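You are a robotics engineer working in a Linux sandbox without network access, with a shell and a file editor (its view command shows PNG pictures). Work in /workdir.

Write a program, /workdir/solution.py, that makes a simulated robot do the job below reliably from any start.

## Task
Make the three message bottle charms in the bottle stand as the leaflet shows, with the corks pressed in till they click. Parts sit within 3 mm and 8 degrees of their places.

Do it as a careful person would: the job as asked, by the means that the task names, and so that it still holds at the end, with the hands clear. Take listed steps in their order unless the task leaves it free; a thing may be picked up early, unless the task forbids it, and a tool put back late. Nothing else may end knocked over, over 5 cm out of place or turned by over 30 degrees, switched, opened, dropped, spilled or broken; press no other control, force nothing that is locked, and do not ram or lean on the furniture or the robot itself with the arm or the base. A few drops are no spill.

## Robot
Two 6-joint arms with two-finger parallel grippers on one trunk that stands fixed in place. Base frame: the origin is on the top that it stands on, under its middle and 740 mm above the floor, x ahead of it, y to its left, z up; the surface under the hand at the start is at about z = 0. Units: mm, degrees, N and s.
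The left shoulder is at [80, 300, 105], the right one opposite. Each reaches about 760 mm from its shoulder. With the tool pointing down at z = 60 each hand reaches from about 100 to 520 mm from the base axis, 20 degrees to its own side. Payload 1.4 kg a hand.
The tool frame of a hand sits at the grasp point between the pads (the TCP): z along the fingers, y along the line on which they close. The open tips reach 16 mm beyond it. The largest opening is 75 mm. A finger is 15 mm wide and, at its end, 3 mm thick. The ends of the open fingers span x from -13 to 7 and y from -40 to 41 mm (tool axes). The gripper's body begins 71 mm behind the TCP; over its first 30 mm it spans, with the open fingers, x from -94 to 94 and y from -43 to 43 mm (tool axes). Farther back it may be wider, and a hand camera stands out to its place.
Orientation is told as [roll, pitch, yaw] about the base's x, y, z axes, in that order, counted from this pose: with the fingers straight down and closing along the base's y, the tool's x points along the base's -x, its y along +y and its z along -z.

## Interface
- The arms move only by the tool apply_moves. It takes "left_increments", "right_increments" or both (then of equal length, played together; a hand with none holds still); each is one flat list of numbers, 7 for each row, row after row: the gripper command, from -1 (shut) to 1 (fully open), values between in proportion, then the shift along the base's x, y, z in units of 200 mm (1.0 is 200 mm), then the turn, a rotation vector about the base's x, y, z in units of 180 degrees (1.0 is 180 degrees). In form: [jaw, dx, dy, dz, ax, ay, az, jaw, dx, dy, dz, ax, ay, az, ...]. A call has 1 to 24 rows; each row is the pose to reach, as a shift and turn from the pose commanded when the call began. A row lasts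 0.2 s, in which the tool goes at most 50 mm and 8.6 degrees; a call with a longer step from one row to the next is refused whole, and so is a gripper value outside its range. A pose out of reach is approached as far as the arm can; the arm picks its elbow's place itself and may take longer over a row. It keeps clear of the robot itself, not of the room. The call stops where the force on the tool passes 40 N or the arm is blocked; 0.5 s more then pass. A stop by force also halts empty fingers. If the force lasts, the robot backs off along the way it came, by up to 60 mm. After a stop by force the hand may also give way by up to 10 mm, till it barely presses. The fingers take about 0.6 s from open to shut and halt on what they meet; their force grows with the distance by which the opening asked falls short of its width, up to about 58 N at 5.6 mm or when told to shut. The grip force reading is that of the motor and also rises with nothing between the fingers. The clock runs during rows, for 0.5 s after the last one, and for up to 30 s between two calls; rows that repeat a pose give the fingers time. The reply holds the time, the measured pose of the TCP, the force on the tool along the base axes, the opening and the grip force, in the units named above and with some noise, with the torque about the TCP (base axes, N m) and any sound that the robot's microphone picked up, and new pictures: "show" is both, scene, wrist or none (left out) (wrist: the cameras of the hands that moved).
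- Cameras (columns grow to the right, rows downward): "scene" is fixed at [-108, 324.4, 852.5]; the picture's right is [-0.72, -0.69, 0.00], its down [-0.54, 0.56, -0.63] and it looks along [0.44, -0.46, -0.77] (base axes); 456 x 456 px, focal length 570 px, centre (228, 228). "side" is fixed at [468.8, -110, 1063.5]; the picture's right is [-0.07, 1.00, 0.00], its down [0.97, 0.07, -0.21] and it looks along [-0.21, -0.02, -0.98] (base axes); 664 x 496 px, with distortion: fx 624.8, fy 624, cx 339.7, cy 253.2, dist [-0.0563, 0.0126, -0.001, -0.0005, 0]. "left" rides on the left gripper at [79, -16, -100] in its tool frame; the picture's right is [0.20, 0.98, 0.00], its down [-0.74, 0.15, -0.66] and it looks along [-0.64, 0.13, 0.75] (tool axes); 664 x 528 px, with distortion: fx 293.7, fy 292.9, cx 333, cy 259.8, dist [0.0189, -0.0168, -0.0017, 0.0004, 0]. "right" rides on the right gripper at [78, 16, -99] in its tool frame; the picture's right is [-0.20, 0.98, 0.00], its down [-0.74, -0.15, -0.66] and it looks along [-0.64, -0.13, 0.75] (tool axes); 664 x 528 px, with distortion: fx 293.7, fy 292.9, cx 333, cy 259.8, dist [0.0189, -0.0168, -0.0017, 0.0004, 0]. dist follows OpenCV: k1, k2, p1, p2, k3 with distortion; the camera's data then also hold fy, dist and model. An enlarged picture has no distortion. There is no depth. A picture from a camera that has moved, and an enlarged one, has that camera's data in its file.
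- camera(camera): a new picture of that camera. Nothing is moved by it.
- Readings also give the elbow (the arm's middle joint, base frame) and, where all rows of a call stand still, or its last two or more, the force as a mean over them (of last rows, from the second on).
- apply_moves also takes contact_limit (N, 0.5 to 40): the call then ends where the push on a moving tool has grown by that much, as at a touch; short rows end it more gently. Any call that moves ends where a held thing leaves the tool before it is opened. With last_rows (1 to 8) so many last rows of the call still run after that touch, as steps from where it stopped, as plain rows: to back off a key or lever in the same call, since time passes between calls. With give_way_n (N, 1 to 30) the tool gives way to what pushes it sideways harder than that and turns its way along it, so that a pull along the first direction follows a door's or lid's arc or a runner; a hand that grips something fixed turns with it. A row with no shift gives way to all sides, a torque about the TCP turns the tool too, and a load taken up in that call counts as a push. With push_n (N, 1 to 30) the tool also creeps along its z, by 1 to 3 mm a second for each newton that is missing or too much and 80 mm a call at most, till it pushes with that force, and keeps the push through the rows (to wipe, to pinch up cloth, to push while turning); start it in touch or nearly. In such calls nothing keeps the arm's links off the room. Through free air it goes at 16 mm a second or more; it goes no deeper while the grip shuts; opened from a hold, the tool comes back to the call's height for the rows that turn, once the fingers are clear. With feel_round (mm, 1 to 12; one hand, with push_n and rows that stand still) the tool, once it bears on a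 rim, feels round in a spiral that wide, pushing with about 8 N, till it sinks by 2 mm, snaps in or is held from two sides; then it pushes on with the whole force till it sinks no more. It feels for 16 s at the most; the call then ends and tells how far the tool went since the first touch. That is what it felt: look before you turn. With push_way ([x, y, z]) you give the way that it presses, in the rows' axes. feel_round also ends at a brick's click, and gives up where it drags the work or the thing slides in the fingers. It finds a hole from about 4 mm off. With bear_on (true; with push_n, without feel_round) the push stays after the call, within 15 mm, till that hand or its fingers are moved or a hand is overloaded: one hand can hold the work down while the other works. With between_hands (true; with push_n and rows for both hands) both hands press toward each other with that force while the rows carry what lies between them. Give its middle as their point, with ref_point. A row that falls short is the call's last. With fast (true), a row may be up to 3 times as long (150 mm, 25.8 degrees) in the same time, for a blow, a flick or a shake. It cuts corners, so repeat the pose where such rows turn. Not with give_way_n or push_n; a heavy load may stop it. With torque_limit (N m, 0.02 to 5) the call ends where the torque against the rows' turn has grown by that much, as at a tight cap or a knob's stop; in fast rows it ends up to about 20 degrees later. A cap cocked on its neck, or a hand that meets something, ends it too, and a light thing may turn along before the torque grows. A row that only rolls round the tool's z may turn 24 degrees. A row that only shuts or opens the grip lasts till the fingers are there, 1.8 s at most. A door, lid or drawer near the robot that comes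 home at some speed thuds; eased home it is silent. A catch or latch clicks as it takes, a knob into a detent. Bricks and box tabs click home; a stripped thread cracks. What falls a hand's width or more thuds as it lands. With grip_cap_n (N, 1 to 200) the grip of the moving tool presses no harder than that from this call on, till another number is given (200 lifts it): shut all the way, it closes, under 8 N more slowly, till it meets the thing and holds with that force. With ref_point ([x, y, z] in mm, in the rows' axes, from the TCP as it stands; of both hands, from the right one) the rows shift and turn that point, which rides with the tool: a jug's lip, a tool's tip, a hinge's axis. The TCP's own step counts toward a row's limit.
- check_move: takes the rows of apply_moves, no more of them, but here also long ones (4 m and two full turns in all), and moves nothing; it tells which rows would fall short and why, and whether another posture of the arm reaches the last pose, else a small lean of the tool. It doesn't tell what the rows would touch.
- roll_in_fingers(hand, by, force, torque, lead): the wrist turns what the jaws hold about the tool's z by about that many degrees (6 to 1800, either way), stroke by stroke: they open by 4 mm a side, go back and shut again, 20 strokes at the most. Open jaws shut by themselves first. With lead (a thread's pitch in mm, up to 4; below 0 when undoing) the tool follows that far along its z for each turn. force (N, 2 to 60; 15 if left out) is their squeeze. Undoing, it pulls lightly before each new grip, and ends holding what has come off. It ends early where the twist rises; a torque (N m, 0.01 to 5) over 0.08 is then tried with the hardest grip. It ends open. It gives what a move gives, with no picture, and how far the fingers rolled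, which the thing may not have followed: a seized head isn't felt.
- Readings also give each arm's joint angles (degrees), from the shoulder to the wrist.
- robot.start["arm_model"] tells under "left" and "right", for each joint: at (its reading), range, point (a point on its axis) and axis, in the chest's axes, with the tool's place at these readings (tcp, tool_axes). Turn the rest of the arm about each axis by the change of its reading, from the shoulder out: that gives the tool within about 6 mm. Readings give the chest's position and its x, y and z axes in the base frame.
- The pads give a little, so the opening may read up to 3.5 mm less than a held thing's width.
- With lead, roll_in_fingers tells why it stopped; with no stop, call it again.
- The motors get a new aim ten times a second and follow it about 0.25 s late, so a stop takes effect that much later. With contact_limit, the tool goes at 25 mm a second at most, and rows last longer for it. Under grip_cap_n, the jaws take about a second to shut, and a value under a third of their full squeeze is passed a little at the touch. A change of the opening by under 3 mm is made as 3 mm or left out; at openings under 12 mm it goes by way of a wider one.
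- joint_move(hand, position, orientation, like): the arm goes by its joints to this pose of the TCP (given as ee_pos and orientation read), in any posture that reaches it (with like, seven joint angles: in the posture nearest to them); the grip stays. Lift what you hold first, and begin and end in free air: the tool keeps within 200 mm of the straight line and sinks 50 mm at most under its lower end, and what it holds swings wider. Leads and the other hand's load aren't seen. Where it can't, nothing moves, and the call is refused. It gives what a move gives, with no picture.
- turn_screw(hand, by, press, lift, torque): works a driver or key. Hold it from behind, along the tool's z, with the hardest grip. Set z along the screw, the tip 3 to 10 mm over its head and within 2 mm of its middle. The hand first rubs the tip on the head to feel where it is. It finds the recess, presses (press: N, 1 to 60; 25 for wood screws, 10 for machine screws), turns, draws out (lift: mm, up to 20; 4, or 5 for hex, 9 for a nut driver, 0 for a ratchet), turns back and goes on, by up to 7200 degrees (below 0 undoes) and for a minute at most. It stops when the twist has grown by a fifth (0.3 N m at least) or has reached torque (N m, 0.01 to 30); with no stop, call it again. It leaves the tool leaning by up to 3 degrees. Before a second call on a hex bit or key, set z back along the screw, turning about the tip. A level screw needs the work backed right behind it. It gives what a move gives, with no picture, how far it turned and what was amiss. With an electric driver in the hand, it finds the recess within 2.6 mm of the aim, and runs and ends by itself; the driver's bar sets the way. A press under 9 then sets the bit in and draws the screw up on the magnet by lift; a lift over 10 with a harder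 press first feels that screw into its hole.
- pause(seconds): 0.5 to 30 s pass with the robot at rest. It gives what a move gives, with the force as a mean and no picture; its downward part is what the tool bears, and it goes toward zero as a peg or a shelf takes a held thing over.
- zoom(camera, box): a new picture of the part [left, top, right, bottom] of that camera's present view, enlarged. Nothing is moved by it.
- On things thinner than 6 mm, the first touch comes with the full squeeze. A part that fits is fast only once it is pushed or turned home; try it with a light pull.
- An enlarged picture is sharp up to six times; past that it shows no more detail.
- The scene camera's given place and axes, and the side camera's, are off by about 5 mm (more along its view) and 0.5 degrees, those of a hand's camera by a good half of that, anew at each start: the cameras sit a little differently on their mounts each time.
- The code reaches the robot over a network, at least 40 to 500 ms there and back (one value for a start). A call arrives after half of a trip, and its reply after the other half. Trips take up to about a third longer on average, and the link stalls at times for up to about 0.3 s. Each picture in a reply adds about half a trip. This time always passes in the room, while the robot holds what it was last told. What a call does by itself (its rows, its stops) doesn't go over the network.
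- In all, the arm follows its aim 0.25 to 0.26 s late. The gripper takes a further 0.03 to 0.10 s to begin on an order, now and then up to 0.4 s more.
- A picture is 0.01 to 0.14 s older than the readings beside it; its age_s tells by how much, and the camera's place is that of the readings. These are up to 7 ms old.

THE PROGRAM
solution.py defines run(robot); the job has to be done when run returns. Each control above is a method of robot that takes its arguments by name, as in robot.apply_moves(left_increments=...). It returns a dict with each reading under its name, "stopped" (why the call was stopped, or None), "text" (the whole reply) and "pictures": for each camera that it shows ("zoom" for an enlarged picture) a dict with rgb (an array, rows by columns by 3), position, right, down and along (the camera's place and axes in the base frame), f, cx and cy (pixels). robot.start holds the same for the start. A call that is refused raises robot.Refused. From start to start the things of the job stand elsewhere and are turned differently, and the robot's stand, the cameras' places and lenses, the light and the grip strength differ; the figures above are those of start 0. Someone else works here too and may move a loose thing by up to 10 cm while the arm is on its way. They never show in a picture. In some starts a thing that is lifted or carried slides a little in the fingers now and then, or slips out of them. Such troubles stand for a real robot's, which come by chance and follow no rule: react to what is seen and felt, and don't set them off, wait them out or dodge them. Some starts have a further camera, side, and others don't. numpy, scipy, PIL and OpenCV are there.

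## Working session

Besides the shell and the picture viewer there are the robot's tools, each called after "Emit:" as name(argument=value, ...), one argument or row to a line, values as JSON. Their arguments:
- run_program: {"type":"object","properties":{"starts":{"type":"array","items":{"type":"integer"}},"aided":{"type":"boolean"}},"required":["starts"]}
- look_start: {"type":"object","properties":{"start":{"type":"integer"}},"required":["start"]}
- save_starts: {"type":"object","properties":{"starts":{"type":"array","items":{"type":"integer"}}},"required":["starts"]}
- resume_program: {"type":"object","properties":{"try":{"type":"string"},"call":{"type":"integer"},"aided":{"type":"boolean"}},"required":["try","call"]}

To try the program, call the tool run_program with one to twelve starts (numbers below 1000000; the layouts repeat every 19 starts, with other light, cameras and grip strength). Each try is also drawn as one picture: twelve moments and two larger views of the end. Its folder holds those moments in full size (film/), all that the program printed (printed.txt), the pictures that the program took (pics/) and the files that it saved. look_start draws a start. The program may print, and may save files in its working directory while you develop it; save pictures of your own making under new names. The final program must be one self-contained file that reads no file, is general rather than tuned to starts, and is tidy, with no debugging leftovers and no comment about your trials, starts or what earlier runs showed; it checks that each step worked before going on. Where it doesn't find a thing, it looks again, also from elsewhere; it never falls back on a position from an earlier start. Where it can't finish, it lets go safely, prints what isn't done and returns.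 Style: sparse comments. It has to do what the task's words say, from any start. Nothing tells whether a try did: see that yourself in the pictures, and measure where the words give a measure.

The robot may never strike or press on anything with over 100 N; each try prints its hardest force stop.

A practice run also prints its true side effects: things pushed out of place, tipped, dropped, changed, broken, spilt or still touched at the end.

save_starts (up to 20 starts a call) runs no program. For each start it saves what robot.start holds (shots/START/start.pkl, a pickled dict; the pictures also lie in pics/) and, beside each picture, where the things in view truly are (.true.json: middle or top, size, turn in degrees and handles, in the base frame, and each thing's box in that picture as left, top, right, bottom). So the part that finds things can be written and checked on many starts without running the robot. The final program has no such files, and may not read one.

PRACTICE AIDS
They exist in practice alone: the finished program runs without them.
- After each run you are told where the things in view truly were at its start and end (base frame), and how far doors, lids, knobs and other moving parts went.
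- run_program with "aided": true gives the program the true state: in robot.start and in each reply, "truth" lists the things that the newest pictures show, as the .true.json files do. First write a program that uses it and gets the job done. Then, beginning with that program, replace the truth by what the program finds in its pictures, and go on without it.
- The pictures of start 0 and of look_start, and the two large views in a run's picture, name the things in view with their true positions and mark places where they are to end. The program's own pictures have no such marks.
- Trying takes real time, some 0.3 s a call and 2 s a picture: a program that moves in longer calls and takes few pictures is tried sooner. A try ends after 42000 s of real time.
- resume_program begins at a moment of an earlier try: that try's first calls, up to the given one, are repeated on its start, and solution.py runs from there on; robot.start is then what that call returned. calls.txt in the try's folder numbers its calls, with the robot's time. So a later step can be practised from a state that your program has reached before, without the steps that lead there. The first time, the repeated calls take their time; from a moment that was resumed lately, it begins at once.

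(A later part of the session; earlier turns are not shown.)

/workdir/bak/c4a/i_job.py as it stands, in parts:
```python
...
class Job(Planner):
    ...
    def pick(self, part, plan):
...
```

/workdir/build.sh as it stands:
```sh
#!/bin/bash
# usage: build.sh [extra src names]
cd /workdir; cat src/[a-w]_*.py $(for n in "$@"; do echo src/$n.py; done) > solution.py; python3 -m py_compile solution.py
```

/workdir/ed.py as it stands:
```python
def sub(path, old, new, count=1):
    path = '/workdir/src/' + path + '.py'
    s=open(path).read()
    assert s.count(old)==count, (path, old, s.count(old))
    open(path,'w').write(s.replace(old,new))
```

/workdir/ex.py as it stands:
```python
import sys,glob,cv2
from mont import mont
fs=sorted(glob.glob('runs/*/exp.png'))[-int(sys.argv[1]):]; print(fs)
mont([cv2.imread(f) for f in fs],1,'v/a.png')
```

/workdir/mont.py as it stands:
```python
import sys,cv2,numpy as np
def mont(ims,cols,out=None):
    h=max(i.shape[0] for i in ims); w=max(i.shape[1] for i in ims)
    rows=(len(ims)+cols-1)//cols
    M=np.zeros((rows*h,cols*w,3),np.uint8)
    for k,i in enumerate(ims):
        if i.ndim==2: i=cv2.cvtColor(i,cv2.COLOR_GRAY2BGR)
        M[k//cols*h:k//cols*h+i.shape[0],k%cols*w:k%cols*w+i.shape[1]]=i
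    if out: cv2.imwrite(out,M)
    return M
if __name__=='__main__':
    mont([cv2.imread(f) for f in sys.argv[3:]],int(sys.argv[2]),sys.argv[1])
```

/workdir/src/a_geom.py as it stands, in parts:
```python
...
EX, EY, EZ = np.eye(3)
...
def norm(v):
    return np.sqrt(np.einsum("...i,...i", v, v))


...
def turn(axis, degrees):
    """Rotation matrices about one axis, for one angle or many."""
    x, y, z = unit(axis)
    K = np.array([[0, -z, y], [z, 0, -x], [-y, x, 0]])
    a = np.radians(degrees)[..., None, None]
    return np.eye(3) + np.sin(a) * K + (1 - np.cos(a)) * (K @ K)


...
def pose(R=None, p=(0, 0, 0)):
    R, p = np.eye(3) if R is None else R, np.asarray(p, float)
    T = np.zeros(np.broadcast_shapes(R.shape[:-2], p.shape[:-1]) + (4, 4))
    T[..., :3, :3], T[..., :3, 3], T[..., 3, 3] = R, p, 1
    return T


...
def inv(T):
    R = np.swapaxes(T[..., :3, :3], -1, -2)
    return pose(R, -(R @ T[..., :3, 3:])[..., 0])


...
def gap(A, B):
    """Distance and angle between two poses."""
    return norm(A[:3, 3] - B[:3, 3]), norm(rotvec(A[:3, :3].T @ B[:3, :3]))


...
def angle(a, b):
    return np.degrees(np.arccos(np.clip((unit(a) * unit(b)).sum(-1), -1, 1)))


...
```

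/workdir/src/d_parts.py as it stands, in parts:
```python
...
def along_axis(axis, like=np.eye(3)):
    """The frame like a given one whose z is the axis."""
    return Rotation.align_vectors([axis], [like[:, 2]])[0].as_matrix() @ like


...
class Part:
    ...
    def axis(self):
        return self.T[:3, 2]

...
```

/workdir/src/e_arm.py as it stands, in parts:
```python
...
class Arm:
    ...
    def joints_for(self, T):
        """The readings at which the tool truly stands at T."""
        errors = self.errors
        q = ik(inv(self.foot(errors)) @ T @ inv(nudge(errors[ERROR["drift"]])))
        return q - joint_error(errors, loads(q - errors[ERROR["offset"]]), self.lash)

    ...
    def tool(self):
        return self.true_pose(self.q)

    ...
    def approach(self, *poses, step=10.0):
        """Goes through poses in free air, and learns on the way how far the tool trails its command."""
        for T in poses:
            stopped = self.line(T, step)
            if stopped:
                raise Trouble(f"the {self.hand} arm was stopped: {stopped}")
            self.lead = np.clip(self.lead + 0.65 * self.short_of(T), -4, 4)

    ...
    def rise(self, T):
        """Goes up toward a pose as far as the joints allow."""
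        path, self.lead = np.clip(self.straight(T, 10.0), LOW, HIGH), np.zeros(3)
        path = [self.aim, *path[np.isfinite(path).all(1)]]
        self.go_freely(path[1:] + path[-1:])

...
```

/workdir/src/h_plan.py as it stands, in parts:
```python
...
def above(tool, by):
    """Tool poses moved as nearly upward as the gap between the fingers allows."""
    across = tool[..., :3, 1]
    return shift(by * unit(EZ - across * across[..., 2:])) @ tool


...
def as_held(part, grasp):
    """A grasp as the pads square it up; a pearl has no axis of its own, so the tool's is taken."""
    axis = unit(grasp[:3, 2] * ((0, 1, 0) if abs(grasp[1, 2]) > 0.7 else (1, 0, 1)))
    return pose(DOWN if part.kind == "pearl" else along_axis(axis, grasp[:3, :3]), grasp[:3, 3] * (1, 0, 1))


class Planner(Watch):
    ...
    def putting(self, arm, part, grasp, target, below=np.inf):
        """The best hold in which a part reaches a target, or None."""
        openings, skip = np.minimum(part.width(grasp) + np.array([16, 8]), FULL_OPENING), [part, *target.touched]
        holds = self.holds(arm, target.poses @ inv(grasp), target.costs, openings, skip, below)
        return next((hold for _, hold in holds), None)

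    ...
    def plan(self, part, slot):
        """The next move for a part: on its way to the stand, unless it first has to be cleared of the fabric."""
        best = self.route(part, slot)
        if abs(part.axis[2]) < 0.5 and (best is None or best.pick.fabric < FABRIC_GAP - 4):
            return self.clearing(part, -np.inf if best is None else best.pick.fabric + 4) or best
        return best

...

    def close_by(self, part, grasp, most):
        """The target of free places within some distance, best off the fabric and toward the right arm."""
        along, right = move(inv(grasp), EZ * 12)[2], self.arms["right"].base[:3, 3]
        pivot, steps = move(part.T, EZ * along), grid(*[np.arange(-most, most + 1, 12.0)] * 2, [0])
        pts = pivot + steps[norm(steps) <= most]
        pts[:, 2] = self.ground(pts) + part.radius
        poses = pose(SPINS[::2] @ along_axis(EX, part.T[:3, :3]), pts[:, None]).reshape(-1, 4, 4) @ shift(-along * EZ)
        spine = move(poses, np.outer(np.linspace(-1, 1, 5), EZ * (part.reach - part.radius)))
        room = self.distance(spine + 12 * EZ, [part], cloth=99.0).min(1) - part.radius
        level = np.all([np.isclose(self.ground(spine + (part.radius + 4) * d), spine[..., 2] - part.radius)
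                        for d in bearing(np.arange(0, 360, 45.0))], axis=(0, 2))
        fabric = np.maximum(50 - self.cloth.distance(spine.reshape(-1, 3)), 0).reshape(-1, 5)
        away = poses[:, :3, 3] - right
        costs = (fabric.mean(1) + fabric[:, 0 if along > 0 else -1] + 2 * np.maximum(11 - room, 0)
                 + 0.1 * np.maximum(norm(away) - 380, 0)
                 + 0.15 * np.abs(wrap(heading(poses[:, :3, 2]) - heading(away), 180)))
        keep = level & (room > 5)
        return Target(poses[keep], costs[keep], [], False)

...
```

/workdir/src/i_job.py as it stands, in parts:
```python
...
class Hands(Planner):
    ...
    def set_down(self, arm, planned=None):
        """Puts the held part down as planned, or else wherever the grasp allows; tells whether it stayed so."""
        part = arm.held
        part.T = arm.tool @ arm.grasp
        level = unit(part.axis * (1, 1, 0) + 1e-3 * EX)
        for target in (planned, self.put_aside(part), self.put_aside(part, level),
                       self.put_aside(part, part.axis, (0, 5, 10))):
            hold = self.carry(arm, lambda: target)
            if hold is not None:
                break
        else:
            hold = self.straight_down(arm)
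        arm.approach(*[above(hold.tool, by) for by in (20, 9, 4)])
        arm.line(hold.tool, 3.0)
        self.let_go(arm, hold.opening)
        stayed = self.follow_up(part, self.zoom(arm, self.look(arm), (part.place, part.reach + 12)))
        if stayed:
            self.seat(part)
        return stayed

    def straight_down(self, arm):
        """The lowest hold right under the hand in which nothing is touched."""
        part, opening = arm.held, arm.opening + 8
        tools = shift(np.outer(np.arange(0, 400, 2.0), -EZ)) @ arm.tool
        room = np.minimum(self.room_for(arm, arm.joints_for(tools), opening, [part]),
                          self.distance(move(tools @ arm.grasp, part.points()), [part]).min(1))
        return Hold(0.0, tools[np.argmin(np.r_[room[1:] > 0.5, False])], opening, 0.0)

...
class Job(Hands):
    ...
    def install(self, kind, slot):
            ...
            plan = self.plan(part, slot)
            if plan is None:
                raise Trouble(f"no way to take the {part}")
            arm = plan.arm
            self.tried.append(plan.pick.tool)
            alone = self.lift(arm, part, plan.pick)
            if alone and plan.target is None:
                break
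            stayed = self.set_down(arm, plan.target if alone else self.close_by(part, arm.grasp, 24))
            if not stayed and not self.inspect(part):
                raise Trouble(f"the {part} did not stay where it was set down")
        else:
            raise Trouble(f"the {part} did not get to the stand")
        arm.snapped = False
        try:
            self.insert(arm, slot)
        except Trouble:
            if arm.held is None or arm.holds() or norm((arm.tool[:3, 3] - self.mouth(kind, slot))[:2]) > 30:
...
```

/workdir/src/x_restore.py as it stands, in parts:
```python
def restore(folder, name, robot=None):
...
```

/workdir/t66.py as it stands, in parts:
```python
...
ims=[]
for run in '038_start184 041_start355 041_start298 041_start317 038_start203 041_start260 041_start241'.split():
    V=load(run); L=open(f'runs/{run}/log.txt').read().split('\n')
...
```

Emit:
resume_program(
  try="041_start279",
  call=164,
)

```text
start 279: the program ran to its end; ended at 324 s after 10 calls; force stops 0; side effects: vial is still touched; picture: runs/053_start279/film.png
truly, at the start (base frame, mm): charm bottle middle [420.0, -13.0, 10.0], turned 89.0 degrees; pink glass pearl middle [223.0, -369.0, 7.0], turned -2.0 degrees; blue paper scroll middle [271.0, -566.0, 23.0], turned 58.0 degrees; charm bottle middle [382.0, 181.0, 10.0], turned 179.0 degrees; yellow glass pearl middle [288.0, -461.0, 15.0], turned 153.0 degrees; green paper scroll middle [225.0, -415.0, 23.0], turned 165.0 degrees; charm bottle middle [262.0, 120.0, 37.0], turned -113.0 degrees; teal glass pearl middle [240.0, -571.0, 15.0], turned -61.0 degrees; red paper scroll middle [237.0, -494.0, 23.0], turned -18.0 degrees; cork stopper middle [402.0, 86.0, 10.0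], turned -101.0 degrees; cork stopper middle [466.0, -57.0, 10.0], turned 8.0 degrees; cork stopper middle [209.0, 125.0, 18.0], turned 39.0 degrees; bottle charm leaflet middle [521.0, -321.0, 133.0], turned -91.0 degrees; floral fabric middle [288.0, 280.0, 22.0], its own corners [[221.0, 370.0, 6.0], [161.0, 274.0, 0.0], [300.0, 191.0, 24.0], [410.0, 196.0, 1.0]], 23% lying open; bottle stand middle [217.0, -247.0, 11.0], turned -90.0 degrees; purple paper scroll middle [317.0, -527.0, 23.0], turned -90.0 degrees
truly, at the end (base frame, mm): charm bottle middle [217.0, -246.0, 41.0], turned -141.0 degrees; pink glass pearl middle [223.0, -369.0, 7.0], turned -2.0 degrees; blue paper scroll middle [271.0, -566.0, 23.0], turned 58.0 degrees; charm bottle middle [381.0, 179.0, 88.0], turned 178.0 degrees; yellow glass pearl middle [288.0, -461.0, 15.0], turned 153.0 degrees; green paper scroll middle [225.0, -415.0, 23.0], turned 165.0 degrees; charm bottle middle [217.0, -191.0, 41.0], turned -168.0 degrees; teal glass pearl middle [240.0, -571.0, 15.0], turned -61.0 degrees; red paper scroll middle [237.0, -494.0, 23.0], turned -18.0 degrees; cork stopper middle [402.0, 86.0, 10.0], turned -101.0 degrees; cork stopper middle [466.0, -57.0, 10.0], turned 8.0 degrees; cork stopper middle [209.0, 125.0, 18.0], turned 39.0 degrees; floral fabric middle [290.0, 277.0, 27.0], its own corners [[221.0, 371.0, 5.0], [161.0, 274.0, 0.0], [321.0, 158.0, 24.0], [410.0, 183.0, 4.0]], 22% lying open; bottle board middle [257.0, 8.0, 10.0], turned -90.0 degrees; bottle stand middle [217.0, -247.0, 11.0], turned -90.0 degrees; bottle charm leaflet middle [521.0, -321.0, 133.0], turned -91.0 degrees
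None ['short by 4.0 mm and 6.0 degrees)']
```

```bash
cd /workdir; python3 mk.py "go(at(z=42)); go(at(z=92)); shot(); go(at(z=8,a=-20),at(z=-2,a=-20)); shot(); go(at(z=-2,a=-20,s=15),at(z=-2,a=-20,s=-15),at(z=-2,a=-20)); shot(); go(at(z=42,a=-20)); shot(); go(at(z=92,a=-20)); shot()"
```

```text
(no output)
```

Emit:
resume_program(
  try="041_start279",
  call=164,
)

```text
start 279: the program ran to its end; ended at 326 s after 11 calls; force stops 0; side effects: vial is still touched; picture: runs/054_start279/film.png
truly, at the start (base frame, mm): charm bottle middle [420.0, -13.0, 10.0], turned 89.0 degrees; pink glass pearl middle [223.0, -369.0, 7.0], turned -2.0 degrees; blue paper scroll middle [271.0, -566.0, 23.0], turned 58.0 degrees; charm bottle middle [382.0, 181.0, 10.0], turned 179.0 degrees; yellow glass pearl middle [288.0, -461.0, 15.0], turned 153.0 degrees; green paper scroll middle [225.0, -415.0, 23.0], turned 165.0 degrees; charm bottle middle [262.0, 120.0, 37.0], turned -113.0 degrees; teal glass pearl middle [240.0, -571.0, 15.0], turned -61.0 degrees; red paper scroll middle [237.0, -494.0, 23.0], turned -18.0 degrees; cork stopper middle [402.0, 86.0, 10.0], turned -101.0 degrees; cork stopper middle [466.0, -57.0, 10.0], turned 8.0 degrees; cork stopper middle [209.0, 125.0, 18.0], turned 39.0 degrees; bottle charm leaflet middle [521.0, -321.0, 133.0], turned -91.0 degrees; floral fabric middle [288.0, 280.0, 22.0], its own corners [[221.0, 370.0, 6.0], [161.0, 274.0, 0.0], [300.0, 191.0, 24.0], [410.0, 196.0, 1.0]], 23% lying open; bottle stand middle [217.0, -247.0, 11.0], turned -90.0 degrees; purple paper scroll middle [317.0, -527.0, 23.0], turned -90.0 degrees
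truly, at the end (base frame, mm): charm bottle middle [217.0, -246.0, 41.0], turned -141.0 degrees; pink glass pearl middle [223.0, -369.0, 7.0], turned -2.0 degrees; blue paper scroll middle [271.0, -566.0, 23.0], turned 58.0 degrees; charm bottle middle [384.0, 162.0, 100.0], turned 179.0 degrees; yellow glass pearl middle [288.0, -461.0, 15.0], turned 153.0 degrees; green paper scroll middle [225.0, -415.0, 23.0], turned 165.0 degrees; charm bottle middle [217.0, -191.0, 41.0], turned -168.0 degrees; teal glass pearl middle [240.0, -571.0, 15.0], turned -61.0 degrees; red paper scroll middle [237.0, -494.0, 23.0], turned -18.0 degrees; cork stopper middle [402.0, 86.0, 10.0], turned -101.0 degrees; cork stopper middle [466.0, -57.0, 10.0], turned 8.0 degrees; cork stopper middle [209.0, 125.0, 18.0], turned 39.0 degrees; floral fabric middle [291.0, 278.0, 22.0], its own corners [[221.0, 371.0, 6.0], [161.0, 274.0, 0.0], [340.0, 180.0, 27.0], [416.0, 194.0, 0.0]], 22% lying open; bottle board middle [257.0, 8.0, 10.0], turned -90.0 degrees; bottle stand middle [217.0, -247.0, 11.0], turned -90.0 degrees; bottle charm leaflet middle [521.0, -321.0, 133.0], turned -91.0 degrees
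```

```bash
cd /workdir; python3 ex.py 3
```

```text
['runs/052_start279/exp.png', 'runs/053_start279/exp.png', 'runs/054_start279/exp.png']
```

View /workdir/v/a.png

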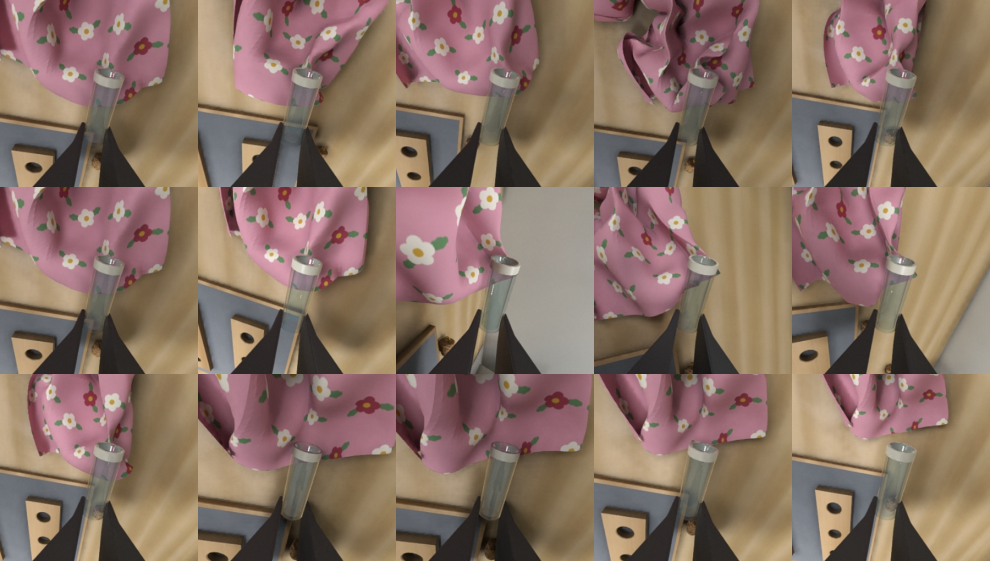

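```bash
cd /workdir; ls -la v/a.png; ls runs | tail -4
```

```text
-rw-r--r-- 1 agent agent 822746 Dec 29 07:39 v/a.png
051_start279
052_start279
053_start279
054_start279
```

```bash
cd /workdir; cp -r src bak/c12a; python3 - <<'E'
from ed import sub
sub('i_job','''        """Puts the held part down as planned, or else wherever the grasp allows; tells whether it stayed so."""
''','''        """Puts the held part down as planned, or else wherever the grasp allows; tells whether it stayed so."""
''')
sub('i_job','''            if hold is not None:
                break
        else:
            hold = self.straight_down(arm)
        arm.approach(*[above(hold.tool, by) for by in (20, 9, 4)])
''','''            if hold is not None:
                return self.lower(arm, hold)
        return self.lower(arm, self.straight_down(arm))

    def shed(self, arm, pick):
        """Raises a part till the fabric that hangs on it slips off, and lays it down close by without a turn."""
        part = arm.held
        back = pick._replace(tool=part.T @ inv(arm.grasp))
        hold = self.putting(arm, part, arm.grasp, self.close_by(part, arm.grasp, 24, 8))
        arm.rise(above(back.tool, 92))
        return self.lower(arm, hold or back)

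    def lower(self, arm, hold):
        part = arm.held
        arm.approach(*[above(hold.tool, by) for by in (20, 9, 4)])
''')
sub('i_job','''            stayed = self.set_down(arm, plan.target if alone else self.close_by(part, arm.grasp, 24))
''','''            stayed = self.set_down(arm, plan.target) if alone else self.shed(arm, plan.pick)
''')
sub('h_plan','''    def close_by(self, part, grasp, most):
        """The target of free places within some distance, best off the fabric and toward the right arm."""''','''    def close_by(self, part, grasp, most, turned=180):
        """The target of free places within some distance and turn, best off the fabric and toward the right arm."""''')
sub('h_plan','''        keep = level & (room > 5)
        return Target(poses[keep], costs[keep], [], False)''','''        keep = level & (room > 5) & (angle(poses[:, :3, 2], part.axis) <= turned)
        return Target(poses[keep], costs[keep], [], False)''')
E
grep -n "^def angle" -A4 src/a_geom.py; grep -n "^def ik" -A32 src/a_geom.py; cat replan.py | head -30
```

```text
106:def angle(a, b):
107-    return np.degrees(np.arccos(np.clip((unit(a) * unit(b)).sum(-1), -1, 1)))
108-
109-
110-def grid(*axes):
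145:def ik(T, reached=False):
146-    """Joint angles for tool poses, limits unchecked; NaN where out of reach, unless the arm is known to be there."""
147-    x, z = T[..., :3, 0], T[..., :3, 2]
148-    w = T[..., :3, 3] - 166.3 * z - 44 * x
149-    q1 = heading(w)
150-    out, side = bearing(q1), bearing(q1 + 90)
151-    q5 = -np.arcsin(np.clip((z * side).sum(-1), -1, 1))
152-    pitch = np.arctan2(-z[..., 2], (z * out).sum(-1))
153-    r, h = (w * out).sum(-1) - 74 * np.cos(pitch) - 20, w[..., 2] + 74 * np.sin(pitch) - 105
154-    upper, fore, d = 264.0, math.hypot(245, 60), np.hypot(r, h)
155-    d = np.minimum(d, upper + fore - 0.01) if reached else np.where((d > 110) & (d < upper + fore - 0.5), d, np.nan)
156-    q2 = np.arctan2(r, h) - np.arccos((upper ** 2 + d ** 2 - fore ** 2) / (2 * upper * d))
157-    q23 = np.arctan2(upper * np.cos(q2) - h, r - upper * np.sin(q2)) + math.atan2(60, 245)
158-    under = -np.sin(pitch)[..., None] * out - np.cos(pitch)[..., None] * EZ
159-    q6 = np.arctan2((np.cross(under, x) * z).sum(-1), (under * x).sum(-1))
160-    return np.degrees(np.stack([np.radians(q1), q2, q23 - q2, pitch - q23, q5, q6], axis=-1))
161-
162-
163-def slack(q):
164-    """Degrees left to the nearest joint limit."""
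165-    return np.nan_to_num(np.minimum(q - LOW, HIGH - q).min(-1), nan=-99.0)
166-
167-
168-def loads(q):
169-    """Torque of the arm's weight on each joint, in N m."""
170-    frames = links(q)
171-    moment, mass, out = 0.0, 0.0, []
172-    for T, axis, point, centre, m in reversed(list(zip(frames, AXES, PIVOTS, CENTRES, MASSES))):
173-        moment, mass = moment + m * (T[..., :3, :3] @ centre + T[..., :3, 3]), mass + m
174-        lever = moment - mass * (T[..., :3, :3] @ point + T[..., :3, 3])
175-        out.append((np.cross(lever, -9.81e-3 * EZ) * (T[..., :3, :3] @ axis)).sum(-1))
176-    return np.stack(out[::-1], axis=-1)
177-
# replan.py run snapshot kind x y [slot]
from bench import *
cell=restore('runs/'+sys.argv[1],sys.argv[2]); at=np.array([*map(float,sys.argv[4:6]),10])
part=min([p for p in cell.parts if p.kind==sys.argv[3]],key=lambda p:norm(p.place-at)); slot=int(sys.argv[6]) if len(sys.argv)>6 else 0
cell.tried=[]
if len(sys.argv)>7: part.T=pose(along_axis(bearing(float(sys.argv[7]))),at)
t=time.time(); plan=cell.plan(part,slot); print(part.place,part.axis,'%.0fs'%(time.time()-t))
if plan:
    g=inv(plan.pick.tool)@part.T; print(plan.arm.hand,plan.cost,plan.pick.cost,plan.pick.opening,'at',g[:3,3],'axis',g[:3,2],'toolz',plan.pick.tool[:3,2],'home' if plan.target is None else plan.target.poses[0][:3,2:].T,ways(cell,part,plan,slot))
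    print('fabric',cell.cloth.distance(move(plan.pick.tool,hand_points(round(plan.pick.opening),False))).min())
```

```bash
cd /workdir; ./build.sh x_dev x_only x_exp; ls runs/041_start279/*.pkl runs/041_start336/*.pkl; cat > t67.py <<'E'
from bench import *
import glob
for run in ('041_start279','041_start336','041_start241','041_start260'):
    snap=sorted((int(f.split('/s')[-1][:-4]) for f in glob.glob(f'runs/{run}/s[0-9]*.pkl')))[-1]
    cell=restore('runs/'+run,'s%d'%snap)
    part=min([p for p in cell.parts if p.kind=='bottle'],key=lambda p:norm(p.place-(381,181,10)))
    part.T=pose(along_axis(EY,part.T[:3,:3]),np.array([380.,181,10]))
    plan=cell.plan(part,2); arm=plan.arm; g=as_held(part,inv(plan.pick.tool)@part.T)
    cell.tried.append(plan.pick.tool); arm.held=part; arm.q=arm.joints_for(above(plan.pick.tool,42))
    t=cell.close_by(part,g,24,8); h=cell.putting(arm,part,g,t)
    print(run,len(t.poses),None if h is None else ((h.tool@g)[:3,3],(h.tool@g)[:3,2],h.cost,h.opening,gap(h.tool,plan.pick.tool)))
for part in cell.parts:
    if part.home is None:
        t=cell.close_by(part,g,24,8); print(part,part.axis.round(1),len(t.poses),cell.putting(arm,part,g,t) is not None)
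E
python3 t67.py
```

```text
runs/041_start279/fits.pkl
runs/041_start279/s148.pkl
runs/041_start279/s58.pkl
runs/041_start279/s94.pkl
runs/041_start279/views.pkl
runs/041_start336/fits.pkl
runs/041_start336/s192.pkl
runs/041_start336/s281.pkl
runs/041_start336/s421.pkl
runs/041_start336/s473.pkl
runs/041_start336/s518.pkl
runs/041_start336/s62.pkl
runs/041_start336/s645.pkl
runs/041_start336/s99.pkl
runs/041_start336/t279.pkl
runs/041_start336/t409.pkl
runs/041_start336/t473.pkl
runs/041_start336/t518.pkl
runs/041_start336/t645.pkl
runs/041_start336/t830.pkl
runs/041_start336/views.pkl
041_start279 12 (array([392.  , 169.  ,   9.75]), array([-0.,  1., -0.]), np.float64(127.5489917742434), np.float64(35.5), (np.float64(16.972404072493717), np.float64(7.939143520719482e-15)))
041_start336 12 (array([356.  , 181.  ,   9.75]), array([-0.,  1., -0.]), np.float64(36.66861339539574), np.float64(35.5), (np.float64(24.00130204801398), np.float64(4.3662054366857956e-14)))
041_start241 12 (array([392.  , 169.  ,   9.75]), array([-0.,  1.,  0.]), np.float64(122.98971405926575), np.float64(35.5), (np.float64(16.972404072493678), np.float64(4.495636827922111e-15)))
041_start260 12 (array([392.  , 169.  ,   9.75]), array([-0.,  1., -0.]), np.float64(126.9542753468844), np.float64(35.5), (np.float64(16.972404072493717), np.float64(8.976728091996166e-15)))
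yellow pearl [-0.  0.  1.] 0 False
teal pearl [0. 0. 1.] 0 False
purple scroll [-0.  0.  1.] 0 False
blue scroll [0. 0. 1.] 0 False
red scroll [ 0. -0.  1.] 0 False
pink pearl [ 0. -0.  1.] 0 False
green scroll [0. 0. 1.] 0 False
cork [ 0.2 -1.  -0. ] 13 False
cork [ 0.6 -0.8 -0. ] 1 False
cork [0.2 1.  0. ] 9 True
bottle [-0.  1. -0.] 12 True
```

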